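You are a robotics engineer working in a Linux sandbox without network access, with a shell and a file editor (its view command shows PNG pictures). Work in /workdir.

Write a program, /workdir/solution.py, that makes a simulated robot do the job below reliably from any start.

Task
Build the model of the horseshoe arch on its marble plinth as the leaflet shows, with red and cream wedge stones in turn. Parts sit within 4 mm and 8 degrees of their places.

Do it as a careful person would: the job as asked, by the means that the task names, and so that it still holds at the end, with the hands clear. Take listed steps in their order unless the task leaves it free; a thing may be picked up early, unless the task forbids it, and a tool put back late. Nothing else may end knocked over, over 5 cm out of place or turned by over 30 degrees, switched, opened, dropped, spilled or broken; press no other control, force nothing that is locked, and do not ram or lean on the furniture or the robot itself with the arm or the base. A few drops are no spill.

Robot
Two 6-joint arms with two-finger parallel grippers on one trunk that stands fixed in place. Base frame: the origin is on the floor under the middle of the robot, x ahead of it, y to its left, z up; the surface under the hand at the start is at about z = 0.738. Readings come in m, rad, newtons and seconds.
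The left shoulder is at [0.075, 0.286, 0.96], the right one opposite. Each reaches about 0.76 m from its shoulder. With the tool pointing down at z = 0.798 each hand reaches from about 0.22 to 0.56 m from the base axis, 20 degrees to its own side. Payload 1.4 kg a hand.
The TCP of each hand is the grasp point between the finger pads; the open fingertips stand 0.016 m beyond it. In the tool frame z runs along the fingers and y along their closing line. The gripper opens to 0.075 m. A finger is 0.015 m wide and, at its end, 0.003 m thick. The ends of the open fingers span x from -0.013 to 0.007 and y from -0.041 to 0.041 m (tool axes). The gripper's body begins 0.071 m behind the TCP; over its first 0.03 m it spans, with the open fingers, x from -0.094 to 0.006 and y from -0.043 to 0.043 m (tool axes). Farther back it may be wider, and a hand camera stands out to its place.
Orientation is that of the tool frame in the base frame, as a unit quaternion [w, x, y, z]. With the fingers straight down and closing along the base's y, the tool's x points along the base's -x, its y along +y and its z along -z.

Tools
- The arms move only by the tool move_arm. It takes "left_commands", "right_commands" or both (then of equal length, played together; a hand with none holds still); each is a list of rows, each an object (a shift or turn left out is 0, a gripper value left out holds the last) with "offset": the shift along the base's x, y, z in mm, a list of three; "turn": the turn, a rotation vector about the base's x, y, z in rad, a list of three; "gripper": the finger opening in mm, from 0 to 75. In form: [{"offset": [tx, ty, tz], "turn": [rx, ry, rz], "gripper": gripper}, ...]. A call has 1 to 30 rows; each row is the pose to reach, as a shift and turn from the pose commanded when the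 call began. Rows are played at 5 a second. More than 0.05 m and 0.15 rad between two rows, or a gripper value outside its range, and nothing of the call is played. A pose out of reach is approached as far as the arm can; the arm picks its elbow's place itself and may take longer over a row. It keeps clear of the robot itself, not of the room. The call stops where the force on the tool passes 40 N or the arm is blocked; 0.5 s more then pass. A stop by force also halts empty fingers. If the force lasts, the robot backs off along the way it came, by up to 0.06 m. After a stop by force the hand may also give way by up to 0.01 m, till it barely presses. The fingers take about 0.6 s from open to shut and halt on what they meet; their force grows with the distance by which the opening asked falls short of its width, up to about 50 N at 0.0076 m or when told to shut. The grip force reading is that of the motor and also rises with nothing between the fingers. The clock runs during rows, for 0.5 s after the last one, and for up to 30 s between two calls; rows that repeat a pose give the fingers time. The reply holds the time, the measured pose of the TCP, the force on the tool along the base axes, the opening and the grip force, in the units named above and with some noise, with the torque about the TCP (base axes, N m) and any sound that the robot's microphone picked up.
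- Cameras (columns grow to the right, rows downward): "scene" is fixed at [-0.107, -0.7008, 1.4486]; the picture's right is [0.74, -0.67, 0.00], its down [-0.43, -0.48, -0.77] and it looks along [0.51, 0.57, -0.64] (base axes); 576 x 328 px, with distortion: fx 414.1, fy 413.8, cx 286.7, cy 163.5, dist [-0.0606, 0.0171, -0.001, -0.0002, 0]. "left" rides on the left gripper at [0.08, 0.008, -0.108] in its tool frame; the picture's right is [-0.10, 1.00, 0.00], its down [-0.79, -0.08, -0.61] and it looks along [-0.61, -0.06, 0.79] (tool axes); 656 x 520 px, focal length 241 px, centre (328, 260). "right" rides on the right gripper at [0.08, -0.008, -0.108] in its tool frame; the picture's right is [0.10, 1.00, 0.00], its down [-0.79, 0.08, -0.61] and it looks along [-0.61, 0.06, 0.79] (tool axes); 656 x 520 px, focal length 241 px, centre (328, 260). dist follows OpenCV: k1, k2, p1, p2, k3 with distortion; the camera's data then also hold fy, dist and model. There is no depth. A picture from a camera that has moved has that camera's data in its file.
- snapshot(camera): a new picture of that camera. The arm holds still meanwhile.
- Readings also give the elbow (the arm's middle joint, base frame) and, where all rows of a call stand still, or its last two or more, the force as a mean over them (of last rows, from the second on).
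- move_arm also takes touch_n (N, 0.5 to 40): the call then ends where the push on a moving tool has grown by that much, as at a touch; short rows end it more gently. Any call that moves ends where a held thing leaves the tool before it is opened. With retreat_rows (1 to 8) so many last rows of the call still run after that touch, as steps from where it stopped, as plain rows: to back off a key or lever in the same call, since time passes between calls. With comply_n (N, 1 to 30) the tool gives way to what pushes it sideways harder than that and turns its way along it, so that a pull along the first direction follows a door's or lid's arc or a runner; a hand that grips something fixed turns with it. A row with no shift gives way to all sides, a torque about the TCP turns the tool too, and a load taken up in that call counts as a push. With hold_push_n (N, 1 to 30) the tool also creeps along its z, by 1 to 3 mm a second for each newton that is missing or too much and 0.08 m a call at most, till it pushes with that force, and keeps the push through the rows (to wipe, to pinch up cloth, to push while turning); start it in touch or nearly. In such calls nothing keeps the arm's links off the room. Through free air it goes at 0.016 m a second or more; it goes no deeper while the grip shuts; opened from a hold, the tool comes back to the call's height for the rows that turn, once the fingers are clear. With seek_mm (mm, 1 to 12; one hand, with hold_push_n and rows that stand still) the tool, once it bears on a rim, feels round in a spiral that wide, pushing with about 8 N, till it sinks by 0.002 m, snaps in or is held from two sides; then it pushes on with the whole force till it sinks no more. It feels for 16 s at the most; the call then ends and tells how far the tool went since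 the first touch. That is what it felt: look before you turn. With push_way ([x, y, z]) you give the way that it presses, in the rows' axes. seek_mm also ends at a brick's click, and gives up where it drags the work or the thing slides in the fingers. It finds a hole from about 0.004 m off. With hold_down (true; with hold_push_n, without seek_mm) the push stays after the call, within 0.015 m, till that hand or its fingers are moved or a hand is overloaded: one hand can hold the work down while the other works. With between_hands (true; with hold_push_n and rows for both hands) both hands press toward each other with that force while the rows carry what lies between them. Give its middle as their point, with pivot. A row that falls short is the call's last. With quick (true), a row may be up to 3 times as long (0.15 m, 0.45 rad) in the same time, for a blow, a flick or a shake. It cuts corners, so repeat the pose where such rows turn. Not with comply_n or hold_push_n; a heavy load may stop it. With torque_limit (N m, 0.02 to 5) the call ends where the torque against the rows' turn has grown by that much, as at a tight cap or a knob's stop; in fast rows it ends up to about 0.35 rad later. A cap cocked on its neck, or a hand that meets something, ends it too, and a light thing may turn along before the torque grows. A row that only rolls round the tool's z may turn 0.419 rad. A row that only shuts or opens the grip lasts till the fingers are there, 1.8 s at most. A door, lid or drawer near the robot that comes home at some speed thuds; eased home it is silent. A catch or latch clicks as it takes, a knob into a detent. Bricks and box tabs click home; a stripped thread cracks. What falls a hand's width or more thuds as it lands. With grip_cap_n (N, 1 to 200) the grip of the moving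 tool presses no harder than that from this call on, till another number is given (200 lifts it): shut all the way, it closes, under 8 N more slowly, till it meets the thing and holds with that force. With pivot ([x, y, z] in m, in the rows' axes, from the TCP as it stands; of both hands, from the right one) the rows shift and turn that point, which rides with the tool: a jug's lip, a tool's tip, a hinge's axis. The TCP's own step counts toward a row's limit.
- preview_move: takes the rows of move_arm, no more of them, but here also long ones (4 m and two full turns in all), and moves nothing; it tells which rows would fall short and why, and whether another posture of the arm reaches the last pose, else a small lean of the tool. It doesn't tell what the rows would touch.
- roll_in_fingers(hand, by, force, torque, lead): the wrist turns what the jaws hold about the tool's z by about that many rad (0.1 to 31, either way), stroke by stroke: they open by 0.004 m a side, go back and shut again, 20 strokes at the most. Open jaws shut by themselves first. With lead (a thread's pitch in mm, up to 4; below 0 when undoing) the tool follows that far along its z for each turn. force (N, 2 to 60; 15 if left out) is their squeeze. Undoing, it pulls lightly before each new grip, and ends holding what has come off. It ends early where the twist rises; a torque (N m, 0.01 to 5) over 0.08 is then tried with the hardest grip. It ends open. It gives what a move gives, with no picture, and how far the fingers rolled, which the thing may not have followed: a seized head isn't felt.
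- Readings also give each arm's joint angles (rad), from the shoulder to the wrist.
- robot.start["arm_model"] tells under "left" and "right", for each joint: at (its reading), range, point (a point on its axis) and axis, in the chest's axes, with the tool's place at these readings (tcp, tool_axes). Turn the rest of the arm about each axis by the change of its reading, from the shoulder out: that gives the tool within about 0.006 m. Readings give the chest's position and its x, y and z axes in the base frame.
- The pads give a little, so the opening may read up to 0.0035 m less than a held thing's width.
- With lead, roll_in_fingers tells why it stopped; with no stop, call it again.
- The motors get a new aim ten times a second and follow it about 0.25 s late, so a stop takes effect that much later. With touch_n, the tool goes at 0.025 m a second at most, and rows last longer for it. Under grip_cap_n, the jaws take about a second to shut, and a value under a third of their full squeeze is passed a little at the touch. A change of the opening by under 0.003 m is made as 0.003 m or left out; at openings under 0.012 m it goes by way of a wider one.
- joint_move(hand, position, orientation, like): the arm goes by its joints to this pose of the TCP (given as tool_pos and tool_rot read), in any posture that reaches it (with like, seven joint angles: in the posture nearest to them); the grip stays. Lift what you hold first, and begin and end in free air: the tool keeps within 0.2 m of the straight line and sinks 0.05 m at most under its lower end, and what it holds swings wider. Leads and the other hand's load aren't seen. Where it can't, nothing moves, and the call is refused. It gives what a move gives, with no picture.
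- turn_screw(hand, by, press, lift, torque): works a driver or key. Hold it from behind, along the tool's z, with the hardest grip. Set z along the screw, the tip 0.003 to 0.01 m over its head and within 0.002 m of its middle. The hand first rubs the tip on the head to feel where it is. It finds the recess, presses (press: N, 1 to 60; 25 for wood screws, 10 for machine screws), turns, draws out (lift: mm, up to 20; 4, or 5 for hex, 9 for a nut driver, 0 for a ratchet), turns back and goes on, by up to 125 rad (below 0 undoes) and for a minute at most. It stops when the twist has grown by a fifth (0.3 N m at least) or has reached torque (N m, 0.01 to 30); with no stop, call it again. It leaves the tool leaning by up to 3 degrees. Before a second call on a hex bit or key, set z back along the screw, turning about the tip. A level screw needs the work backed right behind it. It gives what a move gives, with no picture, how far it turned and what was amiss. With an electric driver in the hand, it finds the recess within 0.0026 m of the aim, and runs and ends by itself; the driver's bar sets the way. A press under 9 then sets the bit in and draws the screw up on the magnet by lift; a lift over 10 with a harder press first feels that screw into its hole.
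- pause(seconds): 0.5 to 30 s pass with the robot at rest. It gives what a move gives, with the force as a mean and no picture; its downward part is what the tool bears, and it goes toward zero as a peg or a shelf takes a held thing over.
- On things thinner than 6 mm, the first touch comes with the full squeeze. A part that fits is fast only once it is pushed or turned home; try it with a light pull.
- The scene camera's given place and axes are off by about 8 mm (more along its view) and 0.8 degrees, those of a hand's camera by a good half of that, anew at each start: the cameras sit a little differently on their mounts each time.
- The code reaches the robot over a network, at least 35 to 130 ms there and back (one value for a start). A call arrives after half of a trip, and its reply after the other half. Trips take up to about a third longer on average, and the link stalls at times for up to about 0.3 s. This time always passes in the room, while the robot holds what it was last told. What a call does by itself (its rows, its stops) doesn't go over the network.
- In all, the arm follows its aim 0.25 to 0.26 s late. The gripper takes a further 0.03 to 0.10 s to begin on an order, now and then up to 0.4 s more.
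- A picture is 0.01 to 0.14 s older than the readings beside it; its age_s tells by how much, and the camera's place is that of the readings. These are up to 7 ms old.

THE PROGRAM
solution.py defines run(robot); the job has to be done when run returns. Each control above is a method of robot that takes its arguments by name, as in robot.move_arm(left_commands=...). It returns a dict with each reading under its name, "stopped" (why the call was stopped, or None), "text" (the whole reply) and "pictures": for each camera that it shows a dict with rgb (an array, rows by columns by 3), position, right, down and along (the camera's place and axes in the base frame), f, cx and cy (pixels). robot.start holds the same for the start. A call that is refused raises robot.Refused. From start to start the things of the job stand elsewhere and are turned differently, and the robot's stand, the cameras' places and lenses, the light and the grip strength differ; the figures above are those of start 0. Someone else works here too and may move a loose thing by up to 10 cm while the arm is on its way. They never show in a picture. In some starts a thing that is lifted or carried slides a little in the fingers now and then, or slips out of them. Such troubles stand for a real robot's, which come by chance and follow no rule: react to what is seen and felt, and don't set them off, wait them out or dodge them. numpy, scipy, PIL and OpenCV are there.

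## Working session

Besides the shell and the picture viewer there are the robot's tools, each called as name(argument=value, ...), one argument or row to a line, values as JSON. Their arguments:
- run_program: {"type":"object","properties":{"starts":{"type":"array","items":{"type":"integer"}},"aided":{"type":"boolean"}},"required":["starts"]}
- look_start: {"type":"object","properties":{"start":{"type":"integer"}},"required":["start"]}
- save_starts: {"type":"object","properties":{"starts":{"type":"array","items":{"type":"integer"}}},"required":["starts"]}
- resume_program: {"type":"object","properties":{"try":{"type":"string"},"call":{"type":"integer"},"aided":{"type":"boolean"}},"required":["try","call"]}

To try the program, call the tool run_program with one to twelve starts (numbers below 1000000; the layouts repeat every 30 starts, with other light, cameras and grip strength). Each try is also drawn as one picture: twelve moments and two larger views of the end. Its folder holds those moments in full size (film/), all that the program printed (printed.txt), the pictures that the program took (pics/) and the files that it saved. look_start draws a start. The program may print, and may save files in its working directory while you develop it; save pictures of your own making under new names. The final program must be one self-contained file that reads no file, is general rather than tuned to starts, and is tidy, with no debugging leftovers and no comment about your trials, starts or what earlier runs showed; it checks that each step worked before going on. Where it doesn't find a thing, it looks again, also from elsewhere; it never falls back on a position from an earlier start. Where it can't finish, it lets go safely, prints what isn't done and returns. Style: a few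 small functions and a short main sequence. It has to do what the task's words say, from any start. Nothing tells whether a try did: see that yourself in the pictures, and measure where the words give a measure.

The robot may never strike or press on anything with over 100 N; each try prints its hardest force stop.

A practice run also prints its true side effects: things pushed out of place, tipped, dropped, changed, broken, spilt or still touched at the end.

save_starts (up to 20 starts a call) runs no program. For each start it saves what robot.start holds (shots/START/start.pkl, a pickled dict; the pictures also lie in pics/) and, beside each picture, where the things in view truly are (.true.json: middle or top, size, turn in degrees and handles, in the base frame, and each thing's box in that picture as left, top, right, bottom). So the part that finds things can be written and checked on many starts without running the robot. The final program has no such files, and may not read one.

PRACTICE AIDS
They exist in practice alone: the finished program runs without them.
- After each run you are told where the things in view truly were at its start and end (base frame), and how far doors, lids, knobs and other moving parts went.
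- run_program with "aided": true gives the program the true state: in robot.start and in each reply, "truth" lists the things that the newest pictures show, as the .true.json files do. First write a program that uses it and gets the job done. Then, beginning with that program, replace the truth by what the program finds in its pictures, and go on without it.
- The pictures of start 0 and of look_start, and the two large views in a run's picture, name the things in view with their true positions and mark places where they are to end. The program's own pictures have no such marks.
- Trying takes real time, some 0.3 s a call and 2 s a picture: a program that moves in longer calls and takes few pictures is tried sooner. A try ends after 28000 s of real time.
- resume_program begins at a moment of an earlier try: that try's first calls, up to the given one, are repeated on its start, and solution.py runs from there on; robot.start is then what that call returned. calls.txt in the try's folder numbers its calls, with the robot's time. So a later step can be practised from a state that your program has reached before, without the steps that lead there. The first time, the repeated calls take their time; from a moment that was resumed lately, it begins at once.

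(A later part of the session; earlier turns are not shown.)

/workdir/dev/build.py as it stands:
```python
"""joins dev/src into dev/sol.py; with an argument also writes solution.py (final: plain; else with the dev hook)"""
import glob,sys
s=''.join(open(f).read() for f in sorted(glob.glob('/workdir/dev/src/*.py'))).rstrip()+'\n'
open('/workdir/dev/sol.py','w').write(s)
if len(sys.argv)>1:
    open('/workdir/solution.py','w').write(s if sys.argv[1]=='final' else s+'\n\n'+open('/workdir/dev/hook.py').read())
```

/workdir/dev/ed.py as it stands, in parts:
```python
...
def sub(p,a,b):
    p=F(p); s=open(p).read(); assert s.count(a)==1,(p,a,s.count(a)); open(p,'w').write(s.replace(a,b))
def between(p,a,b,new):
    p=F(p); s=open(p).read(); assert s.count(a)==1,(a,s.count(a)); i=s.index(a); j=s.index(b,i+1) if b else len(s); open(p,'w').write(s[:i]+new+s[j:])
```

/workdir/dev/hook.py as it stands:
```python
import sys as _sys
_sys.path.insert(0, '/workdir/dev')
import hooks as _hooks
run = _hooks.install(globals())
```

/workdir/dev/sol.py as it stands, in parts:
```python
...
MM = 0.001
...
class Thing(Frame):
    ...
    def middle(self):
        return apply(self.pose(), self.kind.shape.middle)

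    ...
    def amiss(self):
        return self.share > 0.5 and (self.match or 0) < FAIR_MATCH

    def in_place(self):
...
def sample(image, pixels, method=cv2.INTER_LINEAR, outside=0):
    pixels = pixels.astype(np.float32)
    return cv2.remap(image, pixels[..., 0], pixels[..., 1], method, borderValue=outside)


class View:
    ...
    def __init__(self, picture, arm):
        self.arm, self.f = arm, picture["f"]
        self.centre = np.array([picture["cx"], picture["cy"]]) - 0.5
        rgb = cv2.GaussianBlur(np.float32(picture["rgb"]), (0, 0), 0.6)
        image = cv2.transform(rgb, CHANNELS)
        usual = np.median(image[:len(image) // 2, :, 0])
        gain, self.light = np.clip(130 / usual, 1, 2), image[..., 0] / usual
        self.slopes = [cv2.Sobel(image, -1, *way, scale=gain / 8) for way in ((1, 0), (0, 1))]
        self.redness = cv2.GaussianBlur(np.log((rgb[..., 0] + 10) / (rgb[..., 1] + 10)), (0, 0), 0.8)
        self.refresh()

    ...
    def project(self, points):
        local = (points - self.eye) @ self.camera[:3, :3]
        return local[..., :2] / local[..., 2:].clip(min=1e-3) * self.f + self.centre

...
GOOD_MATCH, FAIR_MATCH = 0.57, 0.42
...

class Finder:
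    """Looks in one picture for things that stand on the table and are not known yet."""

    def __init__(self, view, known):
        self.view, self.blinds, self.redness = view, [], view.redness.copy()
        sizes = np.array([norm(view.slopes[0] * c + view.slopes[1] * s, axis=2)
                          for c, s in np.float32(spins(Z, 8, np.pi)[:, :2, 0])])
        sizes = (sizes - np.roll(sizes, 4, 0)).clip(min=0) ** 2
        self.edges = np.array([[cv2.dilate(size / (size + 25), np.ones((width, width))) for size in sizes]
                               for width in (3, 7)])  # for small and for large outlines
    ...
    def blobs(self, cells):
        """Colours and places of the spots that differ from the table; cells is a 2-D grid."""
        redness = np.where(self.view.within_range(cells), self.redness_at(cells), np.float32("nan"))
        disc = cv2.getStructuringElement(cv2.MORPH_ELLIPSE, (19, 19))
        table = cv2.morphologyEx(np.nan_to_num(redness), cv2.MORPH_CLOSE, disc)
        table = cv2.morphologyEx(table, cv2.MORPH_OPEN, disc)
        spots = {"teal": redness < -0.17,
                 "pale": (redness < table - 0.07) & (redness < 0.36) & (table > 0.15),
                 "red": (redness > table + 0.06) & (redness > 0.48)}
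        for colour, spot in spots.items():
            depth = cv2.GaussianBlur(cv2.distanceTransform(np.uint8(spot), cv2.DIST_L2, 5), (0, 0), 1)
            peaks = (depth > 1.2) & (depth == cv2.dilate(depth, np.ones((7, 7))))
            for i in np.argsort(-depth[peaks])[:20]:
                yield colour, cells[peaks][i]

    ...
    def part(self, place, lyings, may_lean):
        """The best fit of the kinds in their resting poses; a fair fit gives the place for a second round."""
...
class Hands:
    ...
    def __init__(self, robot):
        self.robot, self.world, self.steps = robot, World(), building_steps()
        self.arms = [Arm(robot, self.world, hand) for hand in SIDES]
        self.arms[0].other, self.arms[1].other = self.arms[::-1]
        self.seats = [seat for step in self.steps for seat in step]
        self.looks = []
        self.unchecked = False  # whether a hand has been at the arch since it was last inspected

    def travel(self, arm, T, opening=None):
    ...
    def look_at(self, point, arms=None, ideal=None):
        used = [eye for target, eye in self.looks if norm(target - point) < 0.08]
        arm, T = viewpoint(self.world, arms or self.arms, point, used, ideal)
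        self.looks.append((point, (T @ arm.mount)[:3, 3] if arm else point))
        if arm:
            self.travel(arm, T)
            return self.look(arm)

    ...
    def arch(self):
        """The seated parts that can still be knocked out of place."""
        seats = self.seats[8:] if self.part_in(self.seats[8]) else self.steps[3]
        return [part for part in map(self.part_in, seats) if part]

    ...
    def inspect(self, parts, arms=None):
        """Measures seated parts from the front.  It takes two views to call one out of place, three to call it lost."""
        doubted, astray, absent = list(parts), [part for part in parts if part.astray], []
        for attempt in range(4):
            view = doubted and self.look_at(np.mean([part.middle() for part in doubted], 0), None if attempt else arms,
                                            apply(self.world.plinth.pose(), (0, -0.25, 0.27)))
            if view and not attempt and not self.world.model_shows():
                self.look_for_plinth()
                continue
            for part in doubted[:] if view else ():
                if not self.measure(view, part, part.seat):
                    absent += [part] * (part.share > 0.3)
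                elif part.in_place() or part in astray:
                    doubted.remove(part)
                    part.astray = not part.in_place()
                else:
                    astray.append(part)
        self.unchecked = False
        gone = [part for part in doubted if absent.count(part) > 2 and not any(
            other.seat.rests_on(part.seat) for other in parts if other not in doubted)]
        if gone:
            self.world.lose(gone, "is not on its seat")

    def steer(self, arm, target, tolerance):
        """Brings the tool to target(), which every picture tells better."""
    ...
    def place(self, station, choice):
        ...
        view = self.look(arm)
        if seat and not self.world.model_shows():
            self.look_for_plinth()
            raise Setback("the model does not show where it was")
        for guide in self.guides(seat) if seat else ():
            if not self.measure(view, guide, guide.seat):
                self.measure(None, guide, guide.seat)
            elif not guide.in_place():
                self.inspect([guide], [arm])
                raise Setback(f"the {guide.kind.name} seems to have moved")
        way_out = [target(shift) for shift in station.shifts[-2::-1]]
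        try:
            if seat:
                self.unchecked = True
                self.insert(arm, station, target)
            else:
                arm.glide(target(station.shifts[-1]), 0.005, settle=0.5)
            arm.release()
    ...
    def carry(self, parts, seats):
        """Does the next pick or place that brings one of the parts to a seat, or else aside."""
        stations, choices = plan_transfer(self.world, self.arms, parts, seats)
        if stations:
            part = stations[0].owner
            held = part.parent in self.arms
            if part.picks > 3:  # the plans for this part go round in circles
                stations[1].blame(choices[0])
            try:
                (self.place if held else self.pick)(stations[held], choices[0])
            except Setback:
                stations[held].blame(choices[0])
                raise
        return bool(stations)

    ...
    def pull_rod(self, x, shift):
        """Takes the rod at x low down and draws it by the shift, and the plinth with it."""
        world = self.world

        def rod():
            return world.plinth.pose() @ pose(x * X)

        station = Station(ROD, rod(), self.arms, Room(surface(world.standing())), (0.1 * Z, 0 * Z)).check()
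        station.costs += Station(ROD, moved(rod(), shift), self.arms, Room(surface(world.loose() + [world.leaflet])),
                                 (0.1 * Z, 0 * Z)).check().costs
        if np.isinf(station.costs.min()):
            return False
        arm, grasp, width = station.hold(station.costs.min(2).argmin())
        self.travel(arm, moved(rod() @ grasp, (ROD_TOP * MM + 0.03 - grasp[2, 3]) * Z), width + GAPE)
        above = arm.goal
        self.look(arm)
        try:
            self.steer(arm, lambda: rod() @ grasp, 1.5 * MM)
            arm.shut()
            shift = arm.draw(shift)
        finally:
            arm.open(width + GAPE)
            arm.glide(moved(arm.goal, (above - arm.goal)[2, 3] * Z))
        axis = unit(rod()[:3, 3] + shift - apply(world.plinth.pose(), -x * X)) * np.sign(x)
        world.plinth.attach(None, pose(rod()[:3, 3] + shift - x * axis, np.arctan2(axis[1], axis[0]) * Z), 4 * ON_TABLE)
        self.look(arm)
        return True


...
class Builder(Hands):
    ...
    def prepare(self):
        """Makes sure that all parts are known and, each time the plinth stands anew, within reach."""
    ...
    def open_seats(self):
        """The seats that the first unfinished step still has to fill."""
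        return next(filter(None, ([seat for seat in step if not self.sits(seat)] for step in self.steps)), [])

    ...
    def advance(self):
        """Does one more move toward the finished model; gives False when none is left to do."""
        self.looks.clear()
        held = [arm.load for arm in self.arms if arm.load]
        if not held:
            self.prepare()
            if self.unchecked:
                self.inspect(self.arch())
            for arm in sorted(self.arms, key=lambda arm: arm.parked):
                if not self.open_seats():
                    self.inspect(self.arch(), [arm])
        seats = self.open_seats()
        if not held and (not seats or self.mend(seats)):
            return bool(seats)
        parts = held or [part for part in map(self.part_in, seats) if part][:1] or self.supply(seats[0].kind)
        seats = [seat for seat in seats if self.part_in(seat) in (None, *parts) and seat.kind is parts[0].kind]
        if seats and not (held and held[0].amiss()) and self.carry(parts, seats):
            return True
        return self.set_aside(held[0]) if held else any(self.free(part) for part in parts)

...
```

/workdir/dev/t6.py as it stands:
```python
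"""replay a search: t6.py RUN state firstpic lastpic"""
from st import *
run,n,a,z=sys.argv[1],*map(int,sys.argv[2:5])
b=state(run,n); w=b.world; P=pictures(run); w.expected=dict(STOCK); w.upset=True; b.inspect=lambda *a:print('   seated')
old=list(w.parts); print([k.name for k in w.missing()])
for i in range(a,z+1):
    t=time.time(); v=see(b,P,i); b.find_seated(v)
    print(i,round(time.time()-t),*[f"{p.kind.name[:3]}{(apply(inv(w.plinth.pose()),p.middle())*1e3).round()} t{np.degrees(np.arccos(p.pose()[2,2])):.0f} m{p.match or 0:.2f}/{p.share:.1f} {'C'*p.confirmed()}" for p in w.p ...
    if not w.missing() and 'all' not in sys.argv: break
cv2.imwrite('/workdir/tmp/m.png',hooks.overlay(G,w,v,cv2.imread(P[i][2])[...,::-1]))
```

```bash
cd /workdir/dev; export OMP_NUM_THREADS=1; python - <<'E'
from ed import *
sub(30,'''        return self.share > 0.5 and (self.match or 0) < FAIR_MATCH
''','''        faint = self.kind.round and isinstance(self.parent, ArmModel)  # the fingers hide its clearest edges
        return self.share > 0.5 and (self.match or 0) < FAIR_MATCH - 0.12 * faint
''')
sub(30,'''        self.redness = cv2.GaussianBlur(np.log((rgb[..., 0] + 10) / (rgb[..., 1] + 10)), (0, 0), 0.8)
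''','''        red, green, blue = cv2.split(cv2.GaussianBlur(np.log(rgb + 10), (0, 0), 0.8))
        self.redness, self.warmth = red - green, red - blue
''')
between(40,'''        disc = cv2.getStructuringElement''','''        for colour, spot in spots.items():''','''        warmth = np.where(np.isnan(redness), redness, sample(self.view.warmth, self.view.project(cells)))
        table = without_spots(redness)
        spots = {"teal": redness < -0.17,
                 "pale": (redness < table - 0.07) & (redness < 0.36) & (table > 0.15),
                 "red": ((redness > table + 0.06) | (warmth > without_spots(warmth) + 0.15)) & (redness > 0.48)}
''')
sub(40,'''class Finder:
''','''def without_spots(values):
    """A map of the table's colour, from one that also shows parts and gaps."""
    disc = cv2.getStructuringElement(cv2.MORPH_ELLIPSE, (19, 19))
    return cv2.morphologyEx(cv2.morphologyEx(np.nan_to_num(values), cv2.MORPH_CLOSE, disc), cv2.MORPH_OPEN, disc)


class Finder:
''')
sub(60,'''            self.steer(arm, lambda: rod() @ grasp, 1.5 * MM)''','''            self.steer(arm, lambda: rod() @ grasp, 2.5 * MM)''')
sub(60,'''            if part.picks > 3:  # the plans''','''            if held and part.picks > 3:  # the plans''')
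sub(60,'''        doubted, astray, absent = list(parts), [part for part in parts if part.astray], []
        for attempt in range(4):
            view = doubted and self.look_at(np.mean([part.middle() for part in doubted], 0), None if attempt else arms,
''','''        doubted, astray, absent = list(parts), [part for part in parts if part.astray], []
        for attempt in range(4):
            arms = arms if arms and not attempt else [arm for arm in self.arms if not arm.load]
            view = doubted and self.look_at(np.mean([part.middle() for part in doubted], 0), arms,
''')
sub(60,'''        self.unchecked = False
        gone =''','''        self.unchecked = any(part in astray and not part.astray for part in doubted)
        gone =''')
sub(60,'''                self.inspect([guide], [arm])
''','''                self.inspect([guide])
''')
sub(60,'''            self.prepare()
            if self.unchecked:
                self.inspect(self.arch())
            for arm in sorted(self.arms, key=lambda arm: arm.parked):
                if not self.open_seats():
                    self.inspect(self.arch(), [arm])
''','''            self.prepare()
        if self.unchecked:
            self.inspect(self.arch())
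        for arm in sorted(self.arms, key=lambda arm: arm.parked):
            if not self.open_seats():
                self.inspect(self.arch(), [arm])
''')
E
python build.py; time python t6.py 039_start213 1169 408 426 all; sed -n 135,400p src/50_planning.py
```

```text
['red wedge stone']
408 1
409 2
410 6 red[-406.    5.   13.] t80 m0.70/1.0 
411 1 red[-406.    4.   13.] t80 m0.00/0.0 
412 2 red[-405.    4.   13.] t80 m0.71/0.2 
413 8 red[-405.    4.   13.] t80 m0.54/0.4 
414 1 red[-405.    4.   13.] t80 m0.00/0.0 
415 0 red[-405.    4.   13.] t80 m0.00/0.0 
416 0 red[-405.    4.   13.] t80 m0.75/0.6 C
417 0 red[-405.    4.   13.] t80 m0.00/0.0 C
418 0 red[-405.    4.   13.] t80 m0.71/1.0 C
419 0 red[-405.    4.   13.] t80 m0.77/1.0 C
420 0 red[-405.    4.   13.] t80 m0.00/0.0 C
421 0 red[-405.    4.   13.] t80 m0.82/1.0 C
422 0 red[-405.    4.   13.] t80 m0.00/0.0 C
423 0 red[-405.    4.   13.] t80 m0.68/1.0 C
424 0 red[-405.    4.   13.] t80 m0.00/0.0 C
425 0 red[-405.    4.   13.] t80 m0.75/1.0 C
426 0 red[-405.    3.   13.] t80 m0.59/1.0 C
            grasp, like = np.nonzero(np.isfinite(costs) & (self.kind.widths == width)[:, None])
            if len(grasp) and not self.checked:
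                tools = self.path(self.pose @ self.kind.likes[like] @ self.kind.grasps[grasp])
                q = solve_joints(arm.side, inv(arm.base.pose()) @ tools)
                links = arm.base.pose() @ link_poses(arm.side, q.reshape(-1, 6))
                balls = finger_balls(OPEN, OPEN) if self.wide else finger_balls(width, width + GAPE * bool(width))
                gap = self.room.clearance(links, balls, 12 * MM).reshape(q.shape[:2]).min(0)
                spare = gap / MM - 1.3 - 1.2 * self.kind.margins[grasp]
                costs[grasp, like] += np.where(spare > 0, 2.5 * (1 - gap / (12 * MM)) ** 3 + np.exp(-spare), np.inf)
                if isinstance(self.owner, Seat) and not self.kind.round:
                    costs[grasp, like] += 1.5 * self.room.blinds(links[-len(grasp):, -1])
        self.checked = True
        return self

    def hold(self, choice):
        """The arm, the tool's pose in the part's frame, and the width, for a choice of grasp."""
        arm, grasp = np.unravel_index(choice, self.costs.shape[:2])
        like = self.kind.likes[self.costs[arm, grasp].argmin()]
        return self.arms[arm], like @ self.kind.grasps[grasp], self.kind.widths[grasp]

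    def blame(self, choice):
        """Makes later plans avoid this choice of grasp here."""
        arm, grasp, _ = self.hold(choice)
        arm.failures.append(self.pose @ grasp)


def cheapest_chain(layers):
    """The cheapest way through one station of each layer, as cost, stations and grasps."""
    def leave_and_take(station):
        return station.costs.min(2).ravel(), station.again.costs.min(2).ravel()

    if not all(layers):
        return np.inf, [], []
    tables = {id(layer): np.array([leave_and_take(station) for station in layer]) for layer in layers}
    while True:
        total, trail = np.zeros(len(layers[0])), []
        for before, after in zip(layers, layers[1:]):
            taken = total[:, None] + tables[id(before)][:, 1]
            left = taken.min(0) + tables[id(after)][:, 0]
            total = left.min(1)
            trail.append((taken.argmin(0), left.argmin(1)))
        if np.isinf(total.min()):
            return np.inf, [], []
        picks, choices = [total.argmin()], []
        for origin, choice in reversed(trail):
            choices.insert(0, choice[picks[0]])
            picks.insert(0, origin[choices[0]])
        if all(layer[i].checked for layer, i in zip(layers, picks)):
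            return total.min(), [layer[i] for layer, i in zip(layers, picks)], choices
        for layer, i in zip(layers, picks):
            if not layer[i].checked:
                layer[i].check().again.check()
                tables[id(layer)][i] = leave_and_take(layer[i])


def floor_space(world):
    """A function that tells how much free table there is round points, where the things were laid out."""
    taken = cKDTree(np.concatenate([surface(world.standing()), *world.reserved])[::3, :2])
    return lambda points: np.minimum(taken.query(points[:, :2])[0], world.inside(points) + 0.045)


def free_spots(world, space):
    """Roomy places on the table that do not lie behind the plinth."""
    cells = world.cells[::3, ::3].reshape(-1, 3) * (1, 1, 0)
    x, y, _ = (cells - world.plinth.middle()).T
    room, spots = space(cells) * (x < np.abs(y) - 0.18), []
    while len(spots) < 20 and room.max() > 0.04:
        spots.append(cells[room.argmax()])
        room[norm(cells - spots[-1], axis=1) < 0.06] = 0
    return spots


def stops_for(world, arms, kind, rests, tips=(), gap=0.5 * MM):
    """Stations at which a part can be let go on the table: in these resting poses, or tipped from the first."""
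    room, space, stops = Room(surface(world.standing())), floor_space(world), []
    ways = [(rest, rest) for rest in rests]
    ways += [(kind.resting(-(pose(turn=tip * Y) @ rests[0])[2, :3]), rests[0]) for tip in tips]
    for (rank, spot), (i, (left, rest)) in product(enumerate(free_spots(world, space)), enumerate(ways)):
        cost = min(i, 1) + 0.02 * rank + np.exp((np.min(world.ground, 0)[0] - spot[0]) / 0.04)
        for T in pose(spot) @ spins(Z, 1 if kind.round and abs(left[2, 2]) > 0.99 else 12):
            if space(apply(T @ left, kind.shape.skin[::5])).min() > 0.014:
                stops.append(Station(kind, T @ left, arms, room, (HOVER * Z, gap * Z), cost))
                if gap > MM or left is not rest:
                    stops[-1].again = Station(kind, T @ rest, arms, room, cost=cost)
    return stops


def sources_for(arms, part, others, shift=0 * Z):
    """Stations at which a part can be taken from the table among these surfaces: square on, or else askew."""
    T, middle, stations = moved(part.pose(), shift), part.middle() + shift, []
    askew = [turn for turn in span(0.6, 0.15) if turn and not part.kind.round]
    for turns, leans, bearable in (([0], [0], 4.5), (askew, [0], 8), ([0], (-1, 1), 8), (askew, (-1, 1), 0)):
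        room = turns and Room(others, *[apply(T, part.kind.shape.skin)] * any(turns))
        stations += [Station(part.kind, pose(middle, 0.035 * lean * Y) @ pose(turn=turn * Z) @ pose(-middle) @ T,
                             arms, room, cost=abs(lean) + bool(turn) + 6 * abs(turn), owner=part, wide=bool(turn))
                     for turn, lean in product(turns, leans)]
        if any(station.check().costs.min() < bearable for station in stations):
            break
    return stations


def source_in_hand(arms, part):
    """The station of a part that a hand holds already."""
    kind = part.kind.held_by(inv(part.relative()), part.parent.width)
    station = Station(kind, part.pose(), arms, None, owner=part)
    station.costs[:], station.checked = np.inf, True
    station.costs[arms.index(part.parent), -1] = 0
    return station


def plan_transfer(world, arms, parts, seats):
    """The stations and grasps by which one of the parts gets to a seat, or with no seats aside."""
    sources, axes = [], world.plinth.pose()[:3, :3].T
    for part in parts:
        others = surface(world.standing(part))
        if part.parent in arms:
            sources.append(source_in_hand(arms, part))
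        elif part.parent:
            sources += [Station(part.kind, part.pose(), arms, Room(others), (shifts - shifts[-1]) @ axes, owner=part)
                        for shifts, _ in part.seat.ways[:1]]
        else:
            sources += sources_for(arms, part, others)
    kind, room = sources[0].kind, Room(surface(t for t in world.standing() if not t.parent or t not in parts))
    goals = [Station(kind, world.plinth.pose() @ seat.local, arms, room, shifts @ axes, cost, seat)
             for seat in seats for shifts, cost in seat.ways]
    best = cheapest_chain([sources, goals])
    usual = kind.rests[:2 if parts[0].kind in STONES else 1]
    tips = () if kind.round or parts[0].kind is TYMPANUM else (0.25, -0.25)
    for ways in ((usual,), (kind.rests[:kind.steady] if world.upset else usual, tips), (usual, (), 4 * MM)):
        stops = []
        for count in (1, 2, 3) if any(np.isfinite(source.costs.min()) for source in sources) else ():
            if best[0] > (count + 1.5) * TRANSFER_COST:
                stops = stops or stops_for(world, arms, kind, *ways)
                layers = [sources] + [stops] * count + [goals] * bool(seats)
                best = min(best, cheapest_chain(layers), key=lambda plan: plan[0])
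        if best[1]:
            break
    return best[1:]


def cost_to_take(arms, part, others, shift=0 * Z):
    return min(station.check().costs.min() for station in sources_for(arms, part, others, shift))


def plan_shove(world, arms, part):
    """A station beside a part, and the shift by which shut fingers shove it to where it can be taken."""
    others, body = surface(world.standing(part)), apply(part.pose(), part.kind.shape.skin)
    under, best = np.r_[part.middle()[:2], body[:, 2].min()], (np.inf, None, None)
    room, beside, body = Room(others), Room(others, body), body[body[:, 2] > under[2] + 5 * MM]
    gap = min(room.tree.query(body)[0].min(), 4 * MM) - MM
    for length, way in product((0.03, 0.06, 0.1, 0.14), spins(Z, 16)[:, :3, 0]):
        inside = world.inside(under + np.outer((0, length), way))
        if 60 * length < best[0] and inside[1] > min(inside[0], 0) and room.tree.query(
                np.linspace(body, body + length * way, 12)[:, ::4])[0].min() > gap:
            cost = 60 * length + cost_to_take(arms, part, others, 0.8 * length * way)
            if cost < best[0]:
                start, shift = pose(under + (((body - under) @ way).min() - 0.013) * way), (length + 0.008) * way
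                station = Station(BESIDE, start, arms, beside).check()
                station.costs += Station(BESIDE, start, arms, room, (shift / 2, shift, shift + HOVER * Z)).check().costs
                best = min(best, (cost + station.costs.min() - 6, station, shift), key=lambda plan: plan[0])
    return best[1:]


def blockers(world, arms, part):
    """Loose parts that have to go before this one can be taken."""
    staying = [thing for thing in world.standing() if thing not in world.loose()]
    going = []
    if np.isfinite(cost_to_take(arms, part, surface(staying))):
        for other in sorted(world.loose(), key=lambda other: -norm(other.middle() - part.middle()))[:-1]:
            far = norm(other.middle() - part.middle()) > 0.3
            free = far or np.isfinite(cost_to_take(arms, part, surface(staying + [other])))
            (staying if free else going).append(other)
    return going


def free_grasps(steps):
    """For each seat from the springers on, the tool poses that the model itself leaves free."""
    ground = pose((1, 0, TABLE))
    built, result = [apply(ground, PLINTH.shape.skin)], []
    for step in steps:
        room = Room(*built)
        for seat in step:
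            kind = seat.kind
            built.append(apply(ground @ seat.local, kind.shape.skin))
            if not kind.round:
                tools = (seat.local @ kind.likes @ kind.grasps[kind.costs < 1.2, None]).reshape(-1, 4, 4)
                tools = tools + (pose(seat.ways[-1][0]) - np.eye(4))[:, None]
                balls = finger_balls(kind.widths[0], kind.widths[0] + GAPE)
                gap = room.clearance(ground @ tools[-1, :, None], balls, 4 * MM)
                result.append(tools[0, (gap > 3 * MM) & (tools[0, :, 2, 2] < 0.3)])
    return result


def sweep(start, goal):
    """Points of the table that the plinth passes over between two poses."""
    slab = PLINTH.shape.skin[PLINTH.shape.skin[:, 2] < 2 * MM][::3]
    return np.linspace(apply(start, slab), apply(goal, slab), 5)[1:].reshape(-1, 3)


def plan_stand(world, arms, grasps):
    """A nearby pose in which the arms reach all seats of the plinth, or None if it may stay."""
    def awkwardness(T):
        return sum(8 / (0.1 + sum((leeway(arm.joints_for(T @ tools)) > 0.07).sum() for arm in arms)) ** 1.5
                   for tools in grasps)

    now = world.plinth.pose()
    best = (awkwardness(now) - 1.5, None)
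    if best[0] > 0:
        leaflet = cKDTree(surface([world.leaflet])[:, :2])
        for x, y, turn in grid(span(0.042, 0.0105), span(0.042, 0.021), span(0.36, 0.06)):
            T = moved(now, (x, y, 0), turn * Z)
            if x < 0.005 and np.hypot(x, y) < 0.043 and leaflet.query(sweep(now, T)[:, :2])[0].min() > 0.008:
                cost = awkwardness(T) + abs(turn) + 5 * abs(y) + 0.4 * len(in_the_way(world, sweep(now, T)))
                best = min(best, (cost, T), key=lambda stand: stand[0])
    return best[1]


def in_the_way(world, points):
    tree = cKDTree(points[:, :2])
    return [part for part in world.loose()
            if tree.query(apply(part.pose(), part.kind.shape.corners)[:, :2])[0].min() < 0.012]


def viewpoint(world, arms, point, used, ideal=None):
    """An arm and a tool pose that show the point, not from where it was looked at before.

    The camera comes near the ideal place; with none it looks down from a forearm's length.
    """
    room, best = Room(surface(world.standing())), (np.inf, None, None)
    for arm in arms:
        turn, radius, z = grid(span(0.9, 0.15), np.arange(0.14, 0.56, 0.04), (1, 1.05, 1.1, 1.15)).T
        outward = pose(turn=np.outer(turn, Z))[:, :3, :3] @ unit((point - arm.socket[:3, 3]) * (1, 1, 0))
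        eyes = arm.socket[:3, 3] * (1, 1, 0) + outward * radius[:, None] + np.outer(z, Z)
        rays = unit(point - eyes)
        right = unit(np.cross(Z + outward * 0.7, rays))
        cameras = pose(eyes)
        cameras[:, :3, :3] = np.stack([right, np.cross(rays, right), rays], 2)
        tools = cameras @ pose(turn=-0.36 * X) @ inv(arm.mount)
        q = arm.joints_for(tools)
        costs = 0.08 * norm(q - arm.q, axis=1) + (3 * np.abs(norm(point - eyes, axis=1) - 0.36) + rays[:, 2]
                                                  if ideal is None else 6 * norm(eyes - ideal, axis=1))
        for eye in used:
            costs += np.exp(-(norm(eyes - eye, axis=1) / 0.13) ** 2)
        safe = (tools[:, 2, 3] > 0.92) if world.leaflet else (tools[:, 2, 3] > 1.03) & (radius < 0.31)
        costs[~safe | (leeway(q) < 0.1) | (stretch(q - 0.1) > 0) | (eyes[:, 0] < 0.18)] = np.inf
        for i in np.argsort(costs):
            if costs[i] < best[0] and not world.hidden(point, eyes[i]) and room.clearance(
                    arm.links(q[i])[None], finger_balls(OPEN, OPEN), 0.05) >= 0.05:
                best = (costs[i], arm, tools[i])
    return best[1:]


real	0m23.332s
user	0m22.753s
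sys	0m0.271s
```

```bash
cd /workdir/dev; cp cfg0.json cfg.json; rm -f /workdir/STOP; python build.py x; df -h /workdir | tail -1; du -sh /workdir/runs
```

```text
/dev/vda        252G   27G   55G  34% /
25G	/workdir/runs
```

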